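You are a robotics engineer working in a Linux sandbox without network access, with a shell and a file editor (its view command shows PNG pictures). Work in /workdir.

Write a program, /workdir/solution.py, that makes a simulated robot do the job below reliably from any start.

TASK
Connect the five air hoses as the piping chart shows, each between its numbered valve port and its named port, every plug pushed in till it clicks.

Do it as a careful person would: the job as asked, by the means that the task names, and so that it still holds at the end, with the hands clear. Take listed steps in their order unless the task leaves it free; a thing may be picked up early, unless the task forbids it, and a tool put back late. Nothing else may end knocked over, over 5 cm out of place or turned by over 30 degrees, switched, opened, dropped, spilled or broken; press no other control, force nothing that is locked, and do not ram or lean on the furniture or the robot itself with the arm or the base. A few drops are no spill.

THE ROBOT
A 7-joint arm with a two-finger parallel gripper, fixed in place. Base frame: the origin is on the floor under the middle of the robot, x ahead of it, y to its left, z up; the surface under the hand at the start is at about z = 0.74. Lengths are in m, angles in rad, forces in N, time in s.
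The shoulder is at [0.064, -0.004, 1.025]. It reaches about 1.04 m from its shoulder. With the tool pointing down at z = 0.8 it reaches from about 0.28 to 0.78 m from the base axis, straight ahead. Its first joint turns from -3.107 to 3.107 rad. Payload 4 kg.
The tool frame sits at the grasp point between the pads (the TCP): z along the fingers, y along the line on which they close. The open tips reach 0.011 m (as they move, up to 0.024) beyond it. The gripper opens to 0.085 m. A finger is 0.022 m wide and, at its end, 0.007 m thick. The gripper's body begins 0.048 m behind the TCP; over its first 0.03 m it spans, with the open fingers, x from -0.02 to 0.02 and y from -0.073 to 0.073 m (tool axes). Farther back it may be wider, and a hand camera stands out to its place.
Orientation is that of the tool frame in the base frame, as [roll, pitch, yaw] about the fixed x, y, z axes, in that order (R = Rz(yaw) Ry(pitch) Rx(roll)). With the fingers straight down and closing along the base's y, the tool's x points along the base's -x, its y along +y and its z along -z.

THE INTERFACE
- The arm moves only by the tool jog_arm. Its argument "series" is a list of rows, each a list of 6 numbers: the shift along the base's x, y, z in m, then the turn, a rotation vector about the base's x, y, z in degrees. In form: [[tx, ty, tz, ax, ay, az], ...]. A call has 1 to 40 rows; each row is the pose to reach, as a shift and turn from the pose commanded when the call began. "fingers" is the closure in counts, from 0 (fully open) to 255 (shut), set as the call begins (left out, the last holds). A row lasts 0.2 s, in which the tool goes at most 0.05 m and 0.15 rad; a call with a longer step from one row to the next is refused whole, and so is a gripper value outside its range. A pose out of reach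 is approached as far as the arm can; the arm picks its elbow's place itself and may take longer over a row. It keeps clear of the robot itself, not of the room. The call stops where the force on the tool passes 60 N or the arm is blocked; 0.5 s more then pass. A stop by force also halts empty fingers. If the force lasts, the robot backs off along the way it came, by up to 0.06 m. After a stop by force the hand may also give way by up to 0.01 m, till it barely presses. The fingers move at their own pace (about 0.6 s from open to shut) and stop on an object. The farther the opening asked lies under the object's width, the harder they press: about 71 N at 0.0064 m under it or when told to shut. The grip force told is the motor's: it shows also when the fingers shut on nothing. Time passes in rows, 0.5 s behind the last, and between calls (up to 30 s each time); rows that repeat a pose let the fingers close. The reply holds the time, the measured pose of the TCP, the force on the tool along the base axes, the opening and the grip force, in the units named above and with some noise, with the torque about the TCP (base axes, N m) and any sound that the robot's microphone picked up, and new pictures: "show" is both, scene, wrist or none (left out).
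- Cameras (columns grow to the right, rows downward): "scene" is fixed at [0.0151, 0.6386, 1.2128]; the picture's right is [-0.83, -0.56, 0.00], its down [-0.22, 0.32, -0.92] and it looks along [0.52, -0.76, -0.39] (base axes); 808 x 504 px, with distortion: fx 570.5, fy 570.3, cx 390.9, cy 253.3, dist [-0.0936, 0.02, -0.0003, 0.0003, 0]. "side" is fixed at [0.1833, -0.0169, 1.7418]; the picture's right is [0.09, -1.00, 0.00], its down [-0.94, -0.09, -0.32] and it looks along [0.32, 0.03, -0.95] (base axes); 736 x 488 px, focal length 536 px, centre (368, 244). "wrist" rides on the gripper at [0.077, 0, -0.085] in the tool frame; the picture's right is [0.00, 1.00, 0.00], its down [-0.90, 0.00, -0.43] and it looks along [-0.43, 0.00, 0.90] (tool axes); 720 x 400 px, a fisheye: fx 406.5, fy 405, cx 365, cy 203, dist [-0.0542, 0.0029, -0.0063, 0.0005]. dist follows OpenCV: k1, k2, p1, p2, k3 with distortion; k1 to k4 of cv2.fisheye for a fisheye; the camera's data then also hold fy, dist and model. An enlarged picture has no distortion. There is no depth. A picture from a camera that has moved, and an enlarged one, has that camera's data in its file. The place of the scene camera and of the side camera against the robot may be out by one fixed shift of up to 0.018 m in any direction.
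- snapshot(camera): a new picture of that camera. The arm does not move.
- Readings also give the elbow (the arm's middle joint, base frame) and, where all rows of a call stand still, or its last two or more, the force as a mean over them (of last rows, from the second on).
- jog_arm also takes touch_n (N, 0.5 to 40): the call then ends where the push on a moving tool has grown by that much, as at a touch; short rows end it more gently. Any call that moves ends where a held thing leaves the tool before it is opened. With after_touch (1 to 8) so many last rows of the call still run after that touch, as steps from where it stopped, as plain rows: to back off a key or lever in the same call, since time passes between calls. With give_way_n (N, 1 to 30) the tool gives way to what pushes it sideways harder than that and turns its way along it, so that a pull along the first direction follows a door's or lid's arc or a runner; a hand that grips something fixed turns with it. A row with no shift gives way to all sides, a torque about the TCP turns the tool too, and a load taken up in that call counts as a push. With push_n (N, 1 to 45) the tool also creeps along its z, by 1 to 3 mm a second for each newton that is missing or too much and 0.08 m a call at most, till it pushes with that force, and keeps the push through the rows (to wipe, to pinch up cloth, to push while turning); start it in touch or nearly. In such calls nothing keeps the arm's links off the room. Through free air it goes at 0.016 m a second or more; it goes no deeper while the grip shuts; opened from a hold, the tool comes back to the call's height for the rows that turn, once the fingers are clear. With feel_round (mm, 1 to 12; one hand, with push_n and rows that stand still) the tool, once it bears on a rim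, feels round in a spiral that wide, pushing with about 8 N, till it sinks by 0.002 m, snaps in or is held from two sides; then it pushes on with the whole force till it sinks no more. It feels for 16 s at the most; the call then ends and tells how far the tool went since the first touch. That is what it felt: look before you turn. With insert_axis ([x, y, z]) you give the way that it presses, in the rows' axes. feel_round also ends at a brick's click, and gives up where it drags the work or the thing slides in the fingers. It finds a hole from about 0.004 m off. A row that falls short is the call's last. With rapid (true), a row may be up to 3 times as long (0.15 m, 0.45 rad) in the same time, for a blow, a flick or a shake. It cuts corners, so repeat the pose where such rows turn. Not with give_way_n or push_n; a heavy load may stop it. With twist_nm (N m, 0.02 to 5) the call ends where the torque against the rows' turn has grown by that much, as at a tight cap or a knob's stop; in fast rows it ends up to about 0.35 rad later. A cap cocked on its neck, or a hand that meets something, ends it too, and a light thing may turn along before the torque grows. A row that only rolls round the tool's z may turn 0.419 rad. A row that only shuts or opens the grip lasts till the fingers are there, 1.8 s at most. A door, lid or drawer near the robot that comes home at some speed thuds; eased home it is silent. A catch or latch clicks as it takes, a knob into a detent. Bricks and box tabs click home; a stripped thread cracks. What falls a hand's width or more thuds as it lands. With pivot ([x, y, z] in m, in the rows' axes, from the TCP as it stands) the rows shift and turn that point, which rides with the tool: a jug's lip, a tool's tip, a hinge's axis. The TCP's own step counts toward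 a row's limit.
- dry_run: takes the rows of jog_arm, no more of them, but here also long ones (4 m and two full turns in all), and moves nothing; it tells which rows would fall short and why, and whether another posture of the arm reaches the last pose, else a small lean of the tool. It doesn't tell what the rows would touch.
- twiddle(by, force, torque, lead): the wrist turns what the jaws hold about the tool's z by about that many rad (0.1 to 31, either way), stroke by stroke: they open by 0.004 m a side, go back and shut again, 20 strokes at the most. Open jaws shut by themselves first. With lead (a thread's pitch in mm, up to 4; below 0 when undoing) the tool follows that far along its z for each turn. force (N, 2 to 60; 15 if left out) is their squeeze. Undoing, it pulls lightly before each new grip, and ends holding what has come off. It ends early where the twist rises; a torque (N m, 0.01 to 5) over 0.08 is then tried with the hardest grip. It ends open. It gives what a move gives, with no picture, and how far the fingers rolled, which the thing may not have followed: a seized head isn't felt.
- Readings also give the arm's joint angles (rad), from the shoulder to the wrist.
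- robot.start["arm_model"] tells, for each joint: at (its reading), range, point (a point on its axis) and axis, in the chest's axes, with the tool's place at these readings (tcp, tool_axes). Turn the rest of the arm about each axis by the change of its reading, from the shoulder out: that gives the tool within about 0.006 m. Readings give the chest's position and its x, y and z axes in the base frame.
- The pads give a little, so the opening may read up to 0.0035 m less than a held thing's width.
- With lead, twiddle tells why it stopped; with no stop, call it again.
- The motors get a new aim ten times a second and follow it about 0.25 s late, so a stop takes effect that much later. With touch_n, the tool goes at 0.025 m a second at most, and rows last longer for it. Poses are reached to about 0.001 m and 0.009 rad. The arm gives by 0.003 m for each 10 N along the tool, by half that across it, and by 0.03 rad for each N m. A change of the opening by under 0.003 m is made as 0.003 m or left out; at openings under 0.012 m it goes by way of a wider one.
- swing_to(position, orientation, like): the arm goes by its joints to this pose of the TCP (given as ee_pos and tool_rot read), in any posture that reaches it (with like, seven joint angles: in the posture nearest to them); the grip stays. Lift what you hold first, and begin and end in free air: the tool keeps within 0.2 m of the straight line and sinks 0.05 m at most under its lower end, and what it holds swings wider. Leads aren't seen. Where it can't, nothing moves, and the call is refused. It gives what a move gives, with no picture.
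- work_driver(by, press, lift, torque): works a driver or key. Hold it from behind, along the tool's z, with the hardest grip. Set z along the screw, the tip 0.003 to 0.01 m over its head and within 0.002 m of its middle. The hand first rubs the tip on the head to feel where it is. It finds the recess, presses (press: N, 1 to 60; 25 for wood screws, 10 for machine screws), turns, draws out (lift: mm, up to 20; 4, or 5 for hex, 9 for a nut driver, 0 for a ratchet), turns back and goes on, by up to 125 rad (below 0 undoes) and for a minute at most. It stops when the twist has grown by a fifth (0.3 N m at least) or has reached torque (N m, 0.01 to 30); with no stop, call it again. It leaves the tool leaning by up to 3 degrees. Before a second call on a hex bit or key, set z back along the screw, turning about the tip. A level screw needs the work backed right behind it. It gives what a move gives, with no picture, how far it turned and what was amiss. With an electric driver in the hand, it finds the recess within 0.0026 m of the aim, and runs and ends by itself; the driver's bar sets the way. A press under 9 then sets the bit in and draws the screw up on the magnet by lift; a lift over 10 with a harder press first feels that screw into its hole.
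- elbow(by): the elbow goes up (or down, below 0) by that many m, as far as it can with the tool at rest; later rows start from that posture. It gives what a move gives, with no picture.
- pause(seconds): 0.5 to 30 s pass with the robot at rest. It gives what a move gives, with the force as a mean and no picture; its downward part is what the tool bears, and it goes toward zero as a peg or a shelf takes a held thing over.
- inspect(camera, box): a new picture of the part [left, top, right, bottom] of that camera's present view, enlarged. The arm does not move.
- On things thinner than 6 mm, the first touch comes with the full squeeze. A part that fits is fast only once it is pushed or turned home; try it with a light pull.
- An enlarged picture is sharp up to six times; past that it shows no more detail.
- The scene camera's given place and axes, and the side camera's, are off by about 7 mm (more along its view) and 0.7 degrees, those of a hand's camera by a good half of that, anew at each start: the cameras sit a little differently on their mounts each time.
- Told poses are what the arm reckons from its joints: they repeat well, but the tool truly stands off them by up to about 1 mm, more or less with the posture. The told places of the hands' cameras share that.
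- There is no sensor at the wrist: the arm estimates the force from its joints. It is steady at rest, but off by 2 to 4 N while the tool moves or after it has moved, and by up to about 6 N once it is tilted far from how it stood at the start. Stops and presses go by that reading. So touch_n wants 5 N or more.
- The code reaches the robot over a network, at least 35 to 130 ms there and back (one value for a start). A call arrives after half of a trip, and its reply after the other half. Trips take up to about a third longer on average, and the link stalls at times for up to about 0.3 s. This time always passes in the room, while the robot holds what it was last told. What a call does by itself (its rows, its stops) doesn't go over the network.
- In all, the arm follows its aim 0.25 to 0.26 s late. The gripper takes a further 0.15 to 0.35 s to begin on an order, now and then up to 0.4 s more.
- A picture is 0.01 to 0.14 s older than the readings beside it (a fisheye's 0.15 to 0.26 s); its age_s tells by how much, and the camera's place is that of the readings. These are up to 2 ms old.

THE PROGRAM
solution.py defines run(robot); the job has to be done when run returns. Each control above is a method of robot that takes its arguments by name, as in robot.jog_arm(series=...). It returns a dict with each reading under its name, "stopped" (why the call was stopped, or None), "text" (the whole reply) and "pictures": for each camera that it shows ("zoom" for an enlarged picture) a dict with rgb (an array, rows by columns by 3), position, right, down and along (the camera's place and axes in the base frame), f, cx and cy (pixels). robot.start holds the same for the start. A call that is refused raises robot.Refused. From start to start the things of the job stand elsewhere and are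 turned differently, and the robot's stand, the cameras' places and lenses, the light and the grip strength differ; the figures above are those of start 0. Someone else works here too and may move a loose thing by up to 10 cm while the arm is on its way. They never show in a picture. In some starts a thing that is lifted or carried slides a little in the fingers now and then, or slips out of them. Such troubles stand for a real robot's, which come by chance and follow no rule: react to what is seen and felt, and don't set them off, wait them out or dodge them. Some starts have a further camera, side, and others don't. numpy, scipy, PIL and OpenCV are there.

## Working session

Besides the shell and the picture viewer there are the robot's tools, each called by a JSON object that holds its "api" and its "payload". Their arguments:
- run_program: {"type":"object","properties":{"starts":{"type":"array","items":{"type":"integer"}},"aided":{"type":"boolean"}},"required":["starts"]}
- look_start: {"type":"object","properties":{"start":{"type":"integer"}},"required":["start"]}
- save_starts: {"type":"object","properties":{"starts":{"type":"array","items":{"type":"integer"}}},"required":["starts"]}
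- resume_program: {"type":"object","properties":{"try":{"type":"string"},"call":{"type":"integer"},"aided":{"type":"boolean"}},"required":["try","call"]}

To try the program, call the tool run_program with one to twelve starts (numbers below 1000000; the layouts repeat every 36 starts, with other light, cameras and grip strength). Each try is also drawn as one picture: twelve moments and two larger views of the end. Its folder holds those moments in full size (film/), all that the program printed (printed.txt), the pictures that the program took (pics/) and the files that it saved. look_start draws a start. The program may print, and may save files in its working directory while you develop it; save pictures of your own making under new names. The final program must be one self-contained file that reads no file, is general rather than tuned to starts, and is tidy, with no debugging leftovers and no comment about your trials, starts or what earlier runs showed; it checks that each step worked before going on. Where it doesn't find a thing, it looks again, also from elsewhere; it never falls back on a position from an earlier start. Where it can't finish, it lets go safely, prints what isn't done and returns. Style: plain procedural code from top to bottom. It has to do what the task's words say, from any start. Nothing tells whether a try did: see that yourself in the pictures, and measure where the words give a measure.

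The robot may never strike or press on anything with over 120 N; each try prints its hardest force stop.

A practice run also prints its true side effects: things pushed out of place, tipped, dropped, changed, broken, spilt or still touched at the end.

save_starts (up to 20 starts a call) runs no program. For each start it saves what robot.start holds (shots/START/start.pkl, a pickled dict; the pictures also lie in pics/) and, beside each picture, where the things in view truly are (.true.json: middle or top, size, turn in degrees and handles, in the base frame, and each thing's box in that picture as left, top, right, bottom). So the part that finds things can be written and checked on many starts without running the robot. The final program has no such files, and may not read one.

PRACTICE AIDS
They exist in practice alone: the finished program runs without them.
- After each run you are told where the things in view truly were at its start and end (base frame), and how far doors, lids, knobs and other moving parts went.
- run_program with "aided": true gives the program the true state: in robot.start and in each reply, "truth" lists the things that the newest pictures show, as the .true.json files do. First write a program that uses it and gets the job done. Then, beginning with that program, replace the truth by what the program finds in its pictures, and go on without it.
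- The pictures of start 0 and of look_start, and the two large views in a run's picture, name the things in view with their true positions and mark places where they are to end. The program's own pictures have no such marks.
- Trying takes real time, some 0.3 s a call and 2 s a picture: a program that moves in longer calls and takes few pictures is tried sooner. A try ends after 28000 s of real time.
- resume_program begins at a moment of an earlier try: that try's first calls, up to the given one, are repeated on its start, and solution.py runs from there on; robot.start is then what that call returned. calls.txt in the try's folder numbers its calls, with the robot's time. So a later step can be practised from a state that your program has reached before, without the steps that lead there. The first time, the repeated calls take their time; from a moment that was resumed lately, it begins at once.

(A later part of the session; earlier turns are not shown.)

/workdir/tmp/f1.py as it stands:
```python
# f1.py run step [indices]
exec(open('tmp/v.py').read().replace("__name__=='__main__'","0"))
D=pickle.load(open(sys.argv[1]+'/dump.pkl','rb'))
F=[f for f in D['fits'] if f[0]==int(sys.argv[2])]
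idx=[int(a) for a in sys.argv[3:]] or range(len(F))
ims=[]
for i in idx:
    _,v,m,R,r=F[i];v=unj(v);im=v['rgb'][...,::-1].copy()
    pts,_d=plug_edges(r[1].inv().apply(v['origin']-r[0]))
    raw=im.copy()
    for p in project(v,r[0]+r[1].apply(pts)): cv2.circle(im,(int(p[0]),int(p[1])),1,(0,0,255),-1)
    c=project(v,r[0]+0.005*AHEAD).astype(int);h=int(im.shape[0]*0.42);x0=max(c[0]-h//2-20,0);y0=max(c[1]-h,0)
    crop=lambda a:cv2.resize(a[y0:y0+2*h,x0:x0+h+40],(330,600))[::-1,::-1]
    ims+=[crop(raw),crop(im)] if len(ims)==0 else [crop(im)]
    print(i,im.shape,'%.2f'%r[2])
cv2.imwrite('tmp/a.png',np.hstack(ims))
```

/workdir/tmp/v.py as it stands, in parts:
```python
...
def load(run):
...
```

```bash
cd /workdir && python tmp/f1.py runs/014_start22 9
```

```text
0 (720, 720, 3) 0.59
1 (720, 720, 3) 0.60
2 (720, 720, 3) 0.48
3 (720, 720, 3) 0.61
4 (720, 720, 3) 0.62
5 (720, 720, 3) 0.60
6 (720, 720, 3) 0.60
7 (720, 720, 3) 0.60
```

View /workdir/tmp/a.png

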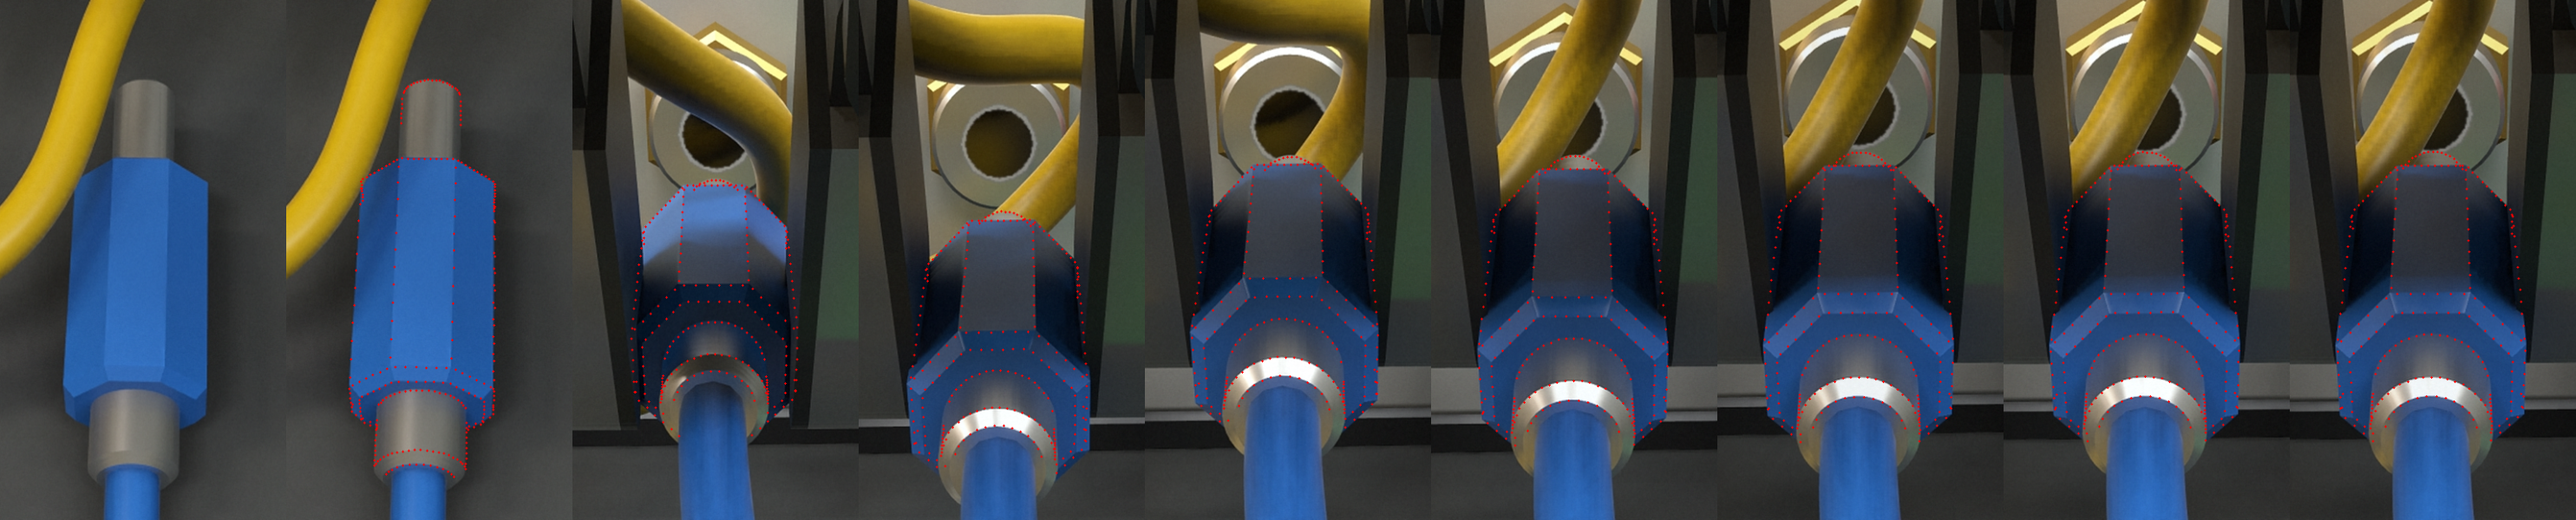

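```bash
cd /workdir && python - <<'E'
import cv2,numpy as np,pickle
R=lambda f:cv2.imread(f)
a=R('runs/014_start22/s09_a.jpg')
D=pickle.load(open('runs/014_start22/dump.pkl','rb'))
dec=lambda v:cv2.imdecode(v['rgb'],1)[::-1,::-1,::-1]
ims=[a,dec(D['steps'][9]['views'][1]),dec(D['steps'][9]['views'][3]),dec(D['steps'][10]['views'][1])]
cv2.imwrite('tmp/b.png',np.vstack([np.hstack(ims[:2]),np.hstack(ims[2:])]))
ims=[np.hstack([cv2.resize(R(f'runs/014_start16/s{s}_{k}.jpg')[:,120:600],(360,300)) for k in 'abc']) for s in (11,13,16,19)]
cv2.imwrite('tmp/c.png',np.vstack(ims))
E
python tmp/v.py runs/014_start16 8 9 10 11 13 15 16 17 18 19 21 22; awk '/== step 8 /,/SEATED 0/' runs/014_start16/log.txt | grep -E "^(==|close|  gripcost|choice|grasp)" | cut -c1-110
```

```text
== step 8 t 731.4 calls 289 r(-141,-29,8 80° 1.5)
== step 9 t 749.7 calls 294 r(-143,-29,9 45° 1.6) r(-143,-59,8 -95° 1.2)
choice red [-144.   -30.   749.5] port 4 failures 0
close (array([ 0.7, -1.2, -1.5]), array([2.4, 0.4]))
  gripcost 0.88
grasp True cost 0.88 lean 0.31 open 0.024 side [0. 0. 0.] slide [13.5 14.7  0. ] w 0.016 dz [-0.3  0.6  0.5]
== step 10 t 835.5 calls 330 
== step 11 t 853.9 calls 335 r(-39,-67,8 20° 1.0)
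choice red [-40. -68. 748.] port 8 failures 0
close (array([ 1. , -0.7,  0. ]), array([-0.7,  0.7]))
  gripcost 5.86
grasp True cost 1.58 lean 0.35 open 0.040 side [0. 0. 0.] slide [0. 0. 0.] w 0.0048 dz [-0.4 -0.2 -0.1]
== step 12 t 918.6 calls 354 
== step 13 t 937.6 calls 359 r(-17,-65,8 10° 1.6)
choice red [-18. -66. 748.] port 8 failures 0
close (array([-1.7, -1.2,  0. ]), array([-0.2,  0.4]))
  gripcost 36.32
grasp True cost 1.32 lean 0.60 open 0.040 side [0. 0. 0.] slide [0. 0. 0.] w 0.016 dz [-0.  -0.9 -0.1]
== step 14 t 1008.7 calls 379 
== step 15 t 1027.6 calls 384 r(-19,-19,12 35° 1.4)
choice red [-20.  -20.  752.5] port 8 failures 0
close (array([ 2.3, -3.5, -4.5]), array([-2.9,  0.2]))
  gripcost 49.67
grasp True cost 2.21 lean 0.10 open 0.018 side [ 0. 12.  0.] slide [0. 0. 0.] w 0.0048 dz [-0.2 -0.4  0.4]
== step 16 t 1086.6 calls 402 r(-31,-85,8 20° 1.6)
choice red [-32. -86. 748.] port 8 failures 0
close (array([0.3, 0.7, 0. ]), array([0.9, 0.4]))
  gripcost 3.36
grasp True cost 1.21 lean 0.10 open 0.024 side [ -0. -24.   0.] slide [0. 0. 0.] w 0.0041 dz [ 0.2  0.5 -0.4]
== step 17 t 1147.6 calls 420 r(-25,-57,8 29° 1.5)
choice red [-26. -58. 748.] port 8 failures 1
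close (array([ 0. , -1.8,  0. ]), array([0.4, 0.6]))
  gripcost 38.99
grasp True cost 1.21 lean 0.35 open 0.026 side [0. 0. 0.] slide [0. 0. 0.] w 0.0048 dz [ 0.4  0.3 -0.2]
== step 18 t 1214.6 calls 440 r(-15,-33,8 29° 1.5)
choice red [-16. -34. 748.] port 8 failures 0
close (array([ 0.7, -0.2,  0. ]), array([7. , 0.6]))
  gripcost 51.76
grasp True cost 2.42 lean 0.35 open 0.018 side [-17.  17.   0.] slide [0. 0. 0.] w 0.0044 dz [ 0.1 -0.1  0.4]
== step 19 t 1273.8 calls 458 r(-19,-61,8 20° 1.4)
choice red [-20. -62. 748.] port 8 failures 2
close (array([-1.4,  0.2,  0. ]), array([3.4, 0.6]))
  gripcost 41.34
grasp True cost 1.40 lean 0.35 open 0.040 side [0. 0. 0.] slide [0. 0. 0.] w 0.0048 dz [ 1.1 -1.1  0.1]
== step 20 t 1330.2 calls 475 
== step 21 t 1348.4 calls 480 r(-17,-67,8 25° 1.3)
choice red [-18. -68. 748.] port 8 failures 3
close (array([ 0.2, -1.2,  0. ]), array([0.1, 0.7]))
  gripcost 45.61
grasp True cost 1.68 lean 0.60 open 0.026 side [0. 0. 0.] slide [0. 0. 0.] w 0.0048 dz [0.7 0.2 0.1]
== step 22 t 1415.0 calls 498 r(-17,-103,8 10° 1.5)
choice red [ -18. -104.  748.] port 8 failures 0
close (array([-1.4,  0.9,  0. ]), array([4.2, 0.4]))
  gripcost 1.27
grasp True cost 1.27 lean 0.46 open 0.025 side [0. 0. 0.] slide [0. 0. 0.] w 0.0163 dz [-0.5 -0.6  0.6]
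```

View /workdir/tmp/b.png

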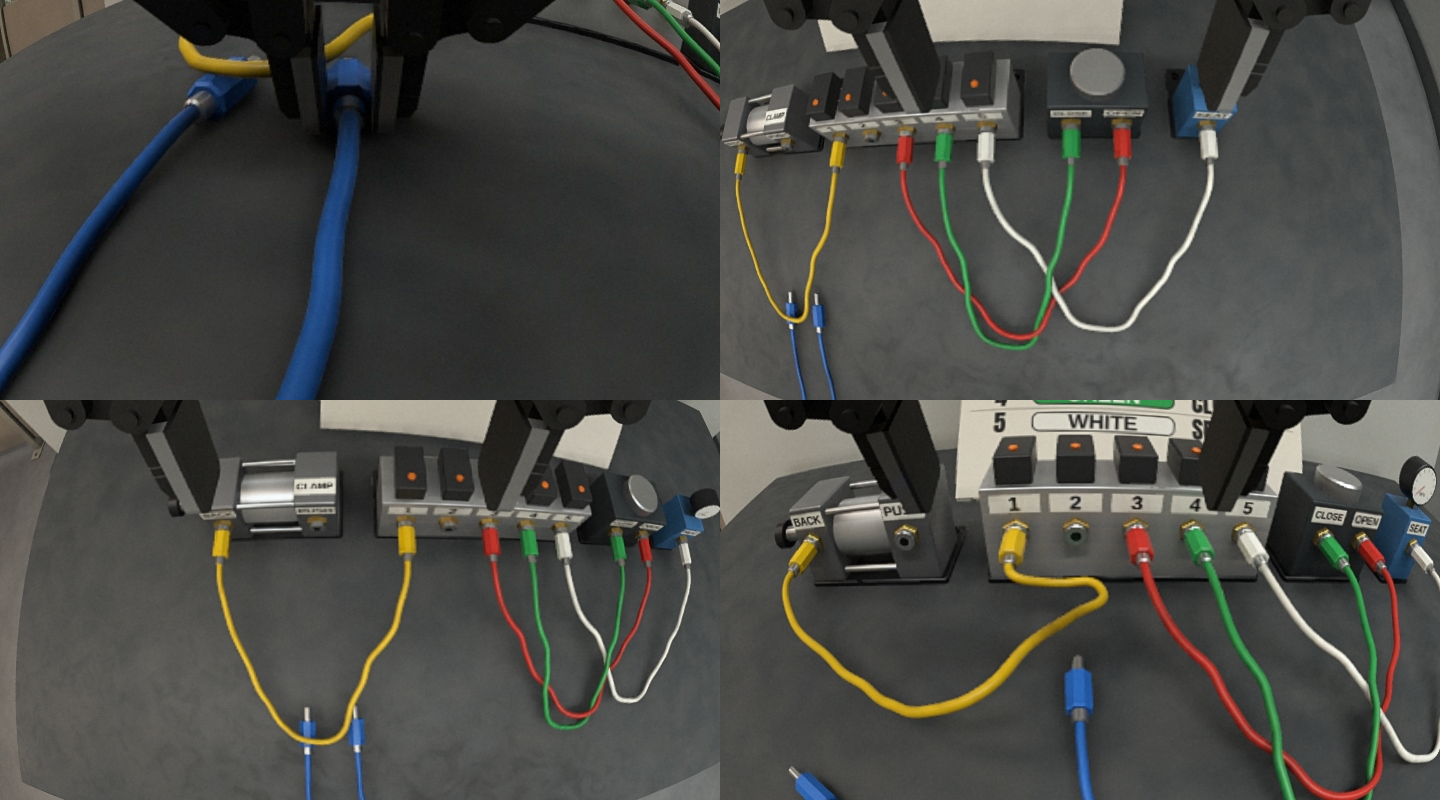

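View /workdir/tmp/c.png

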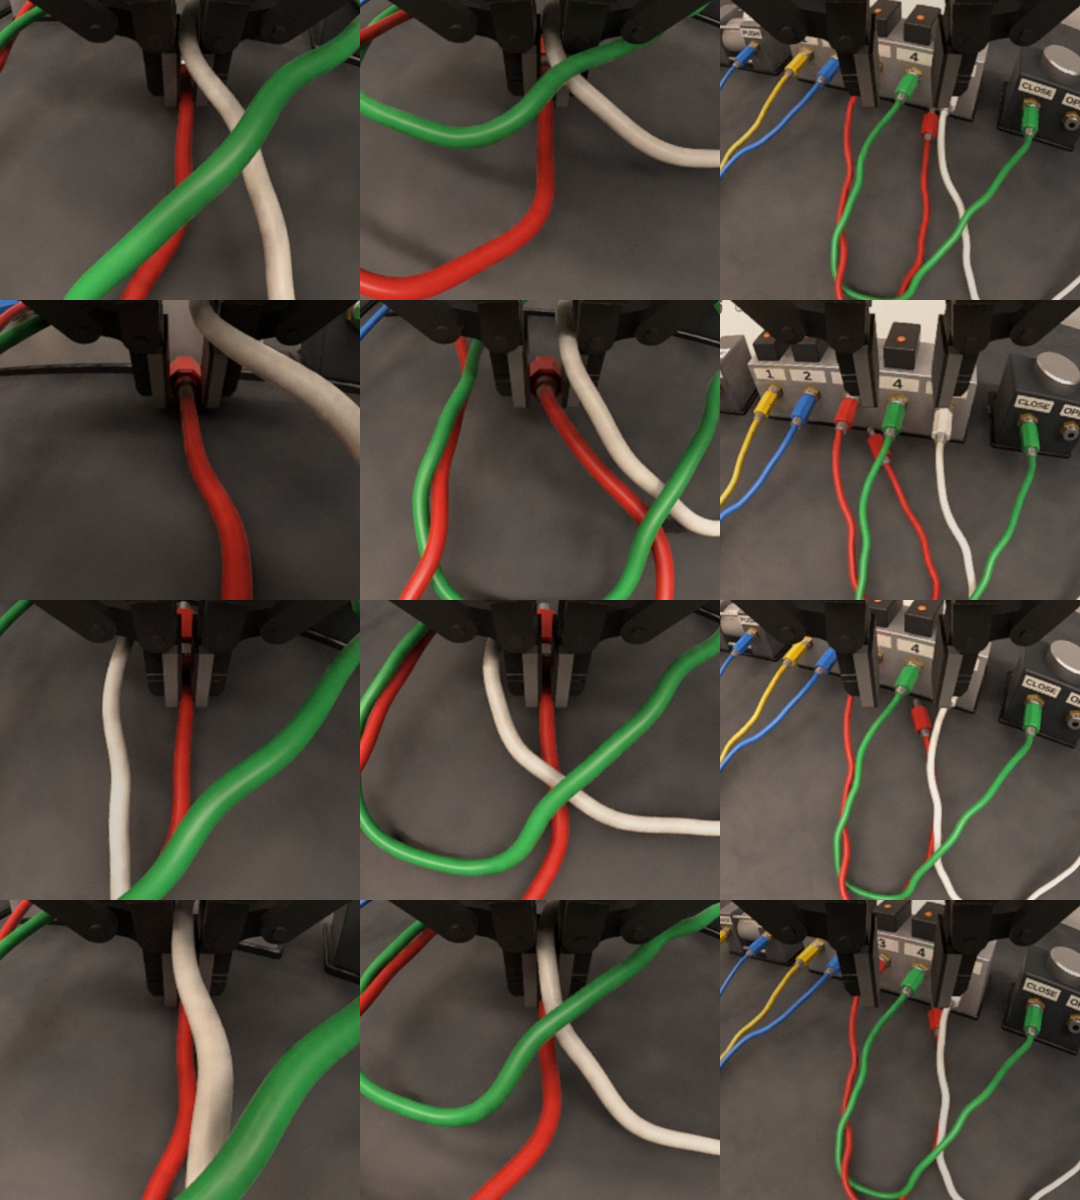

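View /workdir/tmp/a.png

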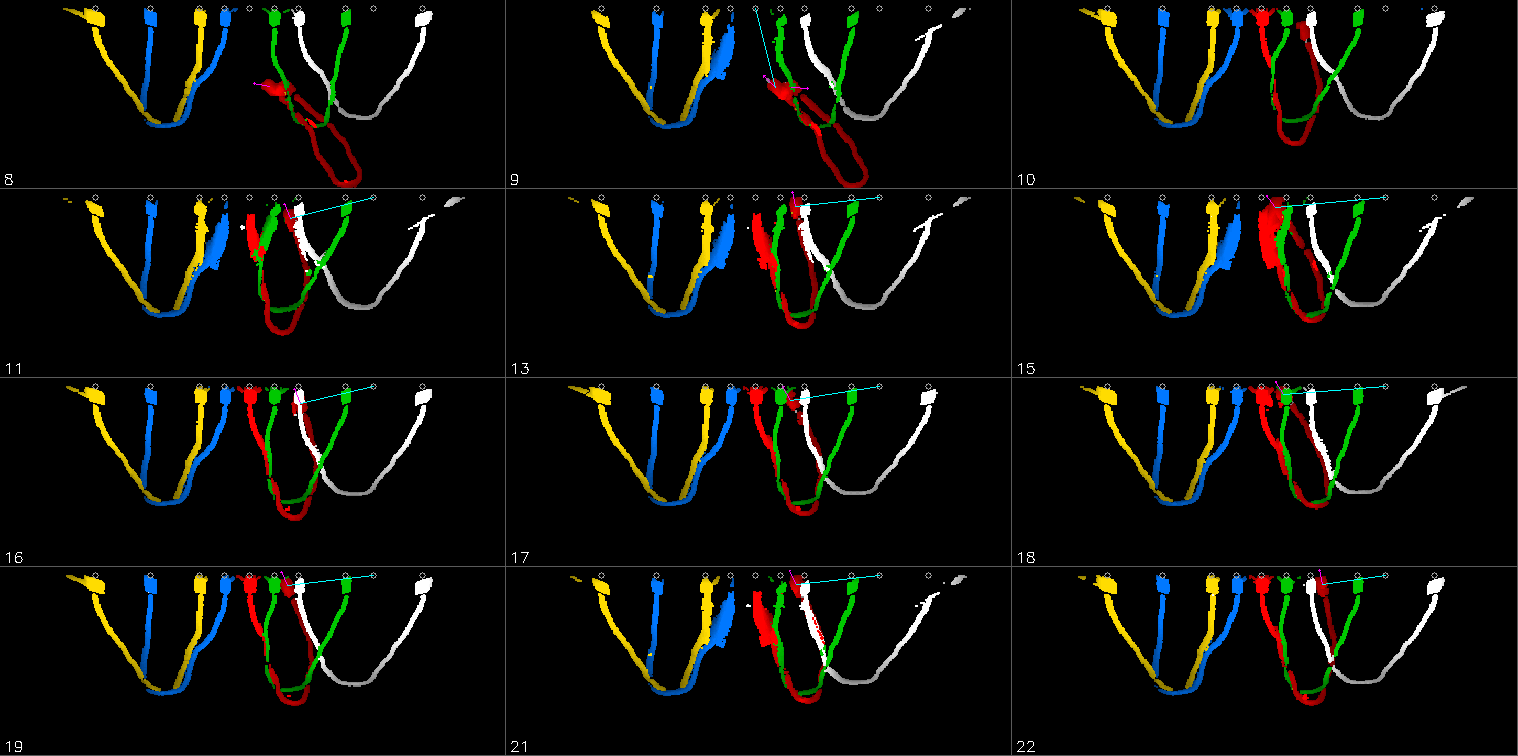

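```bash
cd /workdir && grep -E "^(==|close|  gripcost|choice)" runs/014_start15/log.txt | cut -c1-150 | tail -32;  awk '/== step 2 /,/== step 9 /' runs/014_start20/log.txt | grep -E "^(==|close|  gripcost|choice|  fit)" | cut -c1-250; python tmp/v.py runs/014_start15 10 11 12 13 14 15 16 17 18; cp tmp/a.png tmp/b.png; python - <<'E'
import cv2,numpy as np,pickle
dec=lambda v:cv2.imdecode(v['rgb'],1)[::-1,::-1,::-1]
ims=[]
for run,step in (('014_start15',13),('014_start15',15),('014_start20',5)):
    D=pickle.load(open(f'runs/{run}/dump.pkl','rb'))
    F=[f for f in D['fits'] if f[0]==step]
    v=D['steps'][step-1]['views']
    ims.append(np.hstack([cv2.resize(dec(F[0][1]),(400,400)),dec(v[2] if run[-2:]=='15' else v[1])]))
cv2.imwrite('tmp/a.png',np.vstack(ims))
E
```

```text
== step 6 t 501.9 calls 189 b(-53,286,8 29° 1.6) b(-77,342,8 25° 1.5) r(-127,-33,9 29° 1.5) w(-39,-331,9 -40° 1.6)
== step 7 t 519.6 calls 194 b(-75,342,8 29° 1.6) b(-53,288,8 20° 1.5) r(-127,-33,11 29° 1.5) r(-195,-115,8 -130° 0.9) w(-39,-331,11 -40° 1.6)
choice white [ -40. -332.  751.] port 9 failures 0
close (array([-0.1,  2.7, -3. ]), array([4. , 0.5]))
  gripcost 0.00
== step 8 t 595.5 calls 226 b(-53,286,8 25° 1.6) b(-77,342,8 25° 1.6) r(-127,-33,9 29° 1.5)
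== step 9 t 613.0 calls 231 b(-75,342,8 29° 1.6) b(-53,286,8 25° 1.5) r(-127,-35,9 29° 1.6)
choice blue [-54. 286. 748.] port 3 failures 0
close (array([-1.4,  1.6,  0. ]), array([-1.3,  0.6]))
  gripcost 1.08
== step 10 t 712.4 calls 266 b(-79,336,8 55° 1.6) r(-127,-35,9 29° 1.5)
== step 11 t 730.7 calls 271 b(-79,336,8 55° 1.6) r(-127,-33,9 35° 1.5) r(-195,-115,8 -130° 0.9)
choice blue [-80. 336. 748.] port 1 failures 0
close (array([-2.7, -1.2,  0. ]), array([-4.6,  0.9]))
  gripcost 0.00
== step 12 t 811.3 calls 304 r(-127,-35,11 29° 1.5)
== step 13 t 831.1 calls 309 r(-127,-33,11 35° 1.5) r(-153,-79,8 -125° 1.1)
choice red [-154.  -80.  748.] port 8 failures 0
close None
== step 14 t 871.0 calls 317 r(-127,-35,9 29° 1.5)
== step 15 t 888.4 calls 322 r(-127,-33,11 35° 1.6) r(-195,-115,8 -130° 0.9)
choice red [-196. -116.  748.] port 8 failures 0
close None
== step 16 t 926.6 calls 330 r(-127,-35,9 29° 1.5)
== step 17 t 944.6 calls 335 r(-127,-33,11 35° 1.5)
choice red [-128.   -36.   749.5] port 4 failures 0
close (array([ 0.3,  1.3, -1.5]), array([  3.5, -10.8]))
  gripcost 0.95
== step 18 t 1035.1 calls 371 r(-45,-61,8 25° 1.5)
choice red [-46. -62. 748.] port 8 failures 0
close (array([-1.3,  0.7,  0. ]), array([-0.4,  0.9]))
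  gripcost 0.52
== step 2 t 177.7 calls 57 y(-21,90,8 -25° 1.6) b(-141,208,11 -14° 1.6) b(-125,268,8 -10° 1.6) r(-45,-101,8 5° 1.6) g(-55,38,8 -5° 1.6) g(-63,-21,8 -5° 1.6) w(-115,-279,9 -29° 1.6) w(-93,-223,11 -25° 1.4)
== step 3 t 196.0 calls 62 y(-23,86,14 5° 1.5) y(-57,106,8 145° 1.2) b(-141,208,9 -10° 1.6) b(-125,266,8 -20° 1.6) r(-45,-101,9 5° 1.6) g(-65,-21,11 -10° 1.6) g(-57,36,12 -5° 1.5) w(-115,-279,9 -29° 1.6) w(-93,-223,9 -25° 1.4)
choice red [ -46.  -102.   749.5] port 4 failures 0
  fit 0.62 [-1.6  0.3  0.4] [ 0.3 -0.4  1.4]
close (array([-0.5,  0.3, -1.5]), array([1.4, 0.4]))
  gripcost 0.15
  fit 0.62 [ 1.1  0.6 -1.8] [ 0.2 -0.6 -0.1]
== step 4 t 280.9 calls 96 y(-21,90,8 -25° 1.6) b(-125,268,8 -14° 1.6) b(-141,210,9 -10° 1.6) g(-55,38,8 -10° 1.6) g(-63,-21,8 -10° 1.6) w(-115,-279,9 -29° 1.6) w(-95,-221,12 -29° 1.2)
== step 5 t 298.2 calls 101 y(-23,90,12 -29° 1.5) y(-67,110,8 145° 1.1) b(-141,208,11 -10° 1.6) b(-125,268,8 -10° 1.6) g(-55,36,9 -5° 1.6) g(-65,-21,11 -10° 1.5) w(-115,-279,9 -29° 1.6) w(-93,-223,8 -29° 1.4)
choice yellow [-68. 110. 748.] port 0 failures 0
  fit 0.10 [-2.6  5.7 -1.7] [16.4  7.7 11.4]
  fit 0.15 [-3.4  4.7 -3.2] [20.4 19.8  2.5]
  fit 0.18 [ 9.6 -5.   1.3] [-19.6  -6.3  12.8]
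  fit 0.09 [-0.2  2.5 -1.4] [-17.7   1.5   1.5]
  fit 0.22 [-15.6   4.5   5.9] [26.8 -0.9 15.7]
  fit 0.18 [ 0.4  3.4 -0.2] [16.4 -0.8  8.6]
close None
== step 6 t 337.9 calls 109 y(-21,90,8 -25° 1.6) b(-125,266,8 -14° 1.7) b(-141,210,9 -10° 1.6) g(-55,38,8 -10° 1.6) g(-63,-21,8 -10° 1.6) w(-115,-279,9 -35° 1.6) w(-93,-223,12 -25° 1.3)
== step 7 t 357.3 calls 114 y(-25,88,12 -35° 1.6) y(-57,106,8 145° 1.2) b(-141,210,11 -10° 1.6) b(-125,266,8 -20° 1.6) g(-53,38,9 -5° 1.6) g(-65,-21,11 -10° 1.4) w(-115,-279,9 -29° 1.6) w(-93,-223,12 -29° 1.4)
choice yellow [-26.   88.  752.5] port 0 failures 0
  fit 0.67 [ 0.3  4.4 -2.8] [-0.2 -0.2  9.7]
close (array([ 3.8,  2.9, -4.5]), array([9.7, 0.1]))
  gripcost 5.98
== step 8 t 420.1 calls 131 y(-9,144,9 -25° 1.5) y(-103,60,8 -40° 1.5) b(-125,266,8 -14° 1.7) b(-141,214,9 -25° 1.6) g(-55,34,8 -5° 1.7) g(-63,-21,8 -10° 1.6) w(-115,-279,11 -29° 1.7) w(-93,-223,12 -25° 1.3)
choice white [-116. -280.  751.] port 9 failures 0
  fit 0.58 [-2.3  1.3 -1.1] [-0.1 -0.1 -0.8]
close (array([-0.5,  1.9, -3. ]), array([-0.8,  0.1]))
  gripcost 0.00
  fit 0.56 [ 0.7  0.3 -1.7] [ 0.1 -0.7 -0.1]
== step 9 t 497.4 calls 163 y(-103,60,8 -35° 1.5) y(-9,144,8 -25° 1.5) b(-125,266,8 -14° 1.7) b(-141,214,9 -25° 1.6) g(-55,34,8 -5° 1.7) g(-63,-21,8 -10° 1.6) w(-83,-219,11 20° 1.5)
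```

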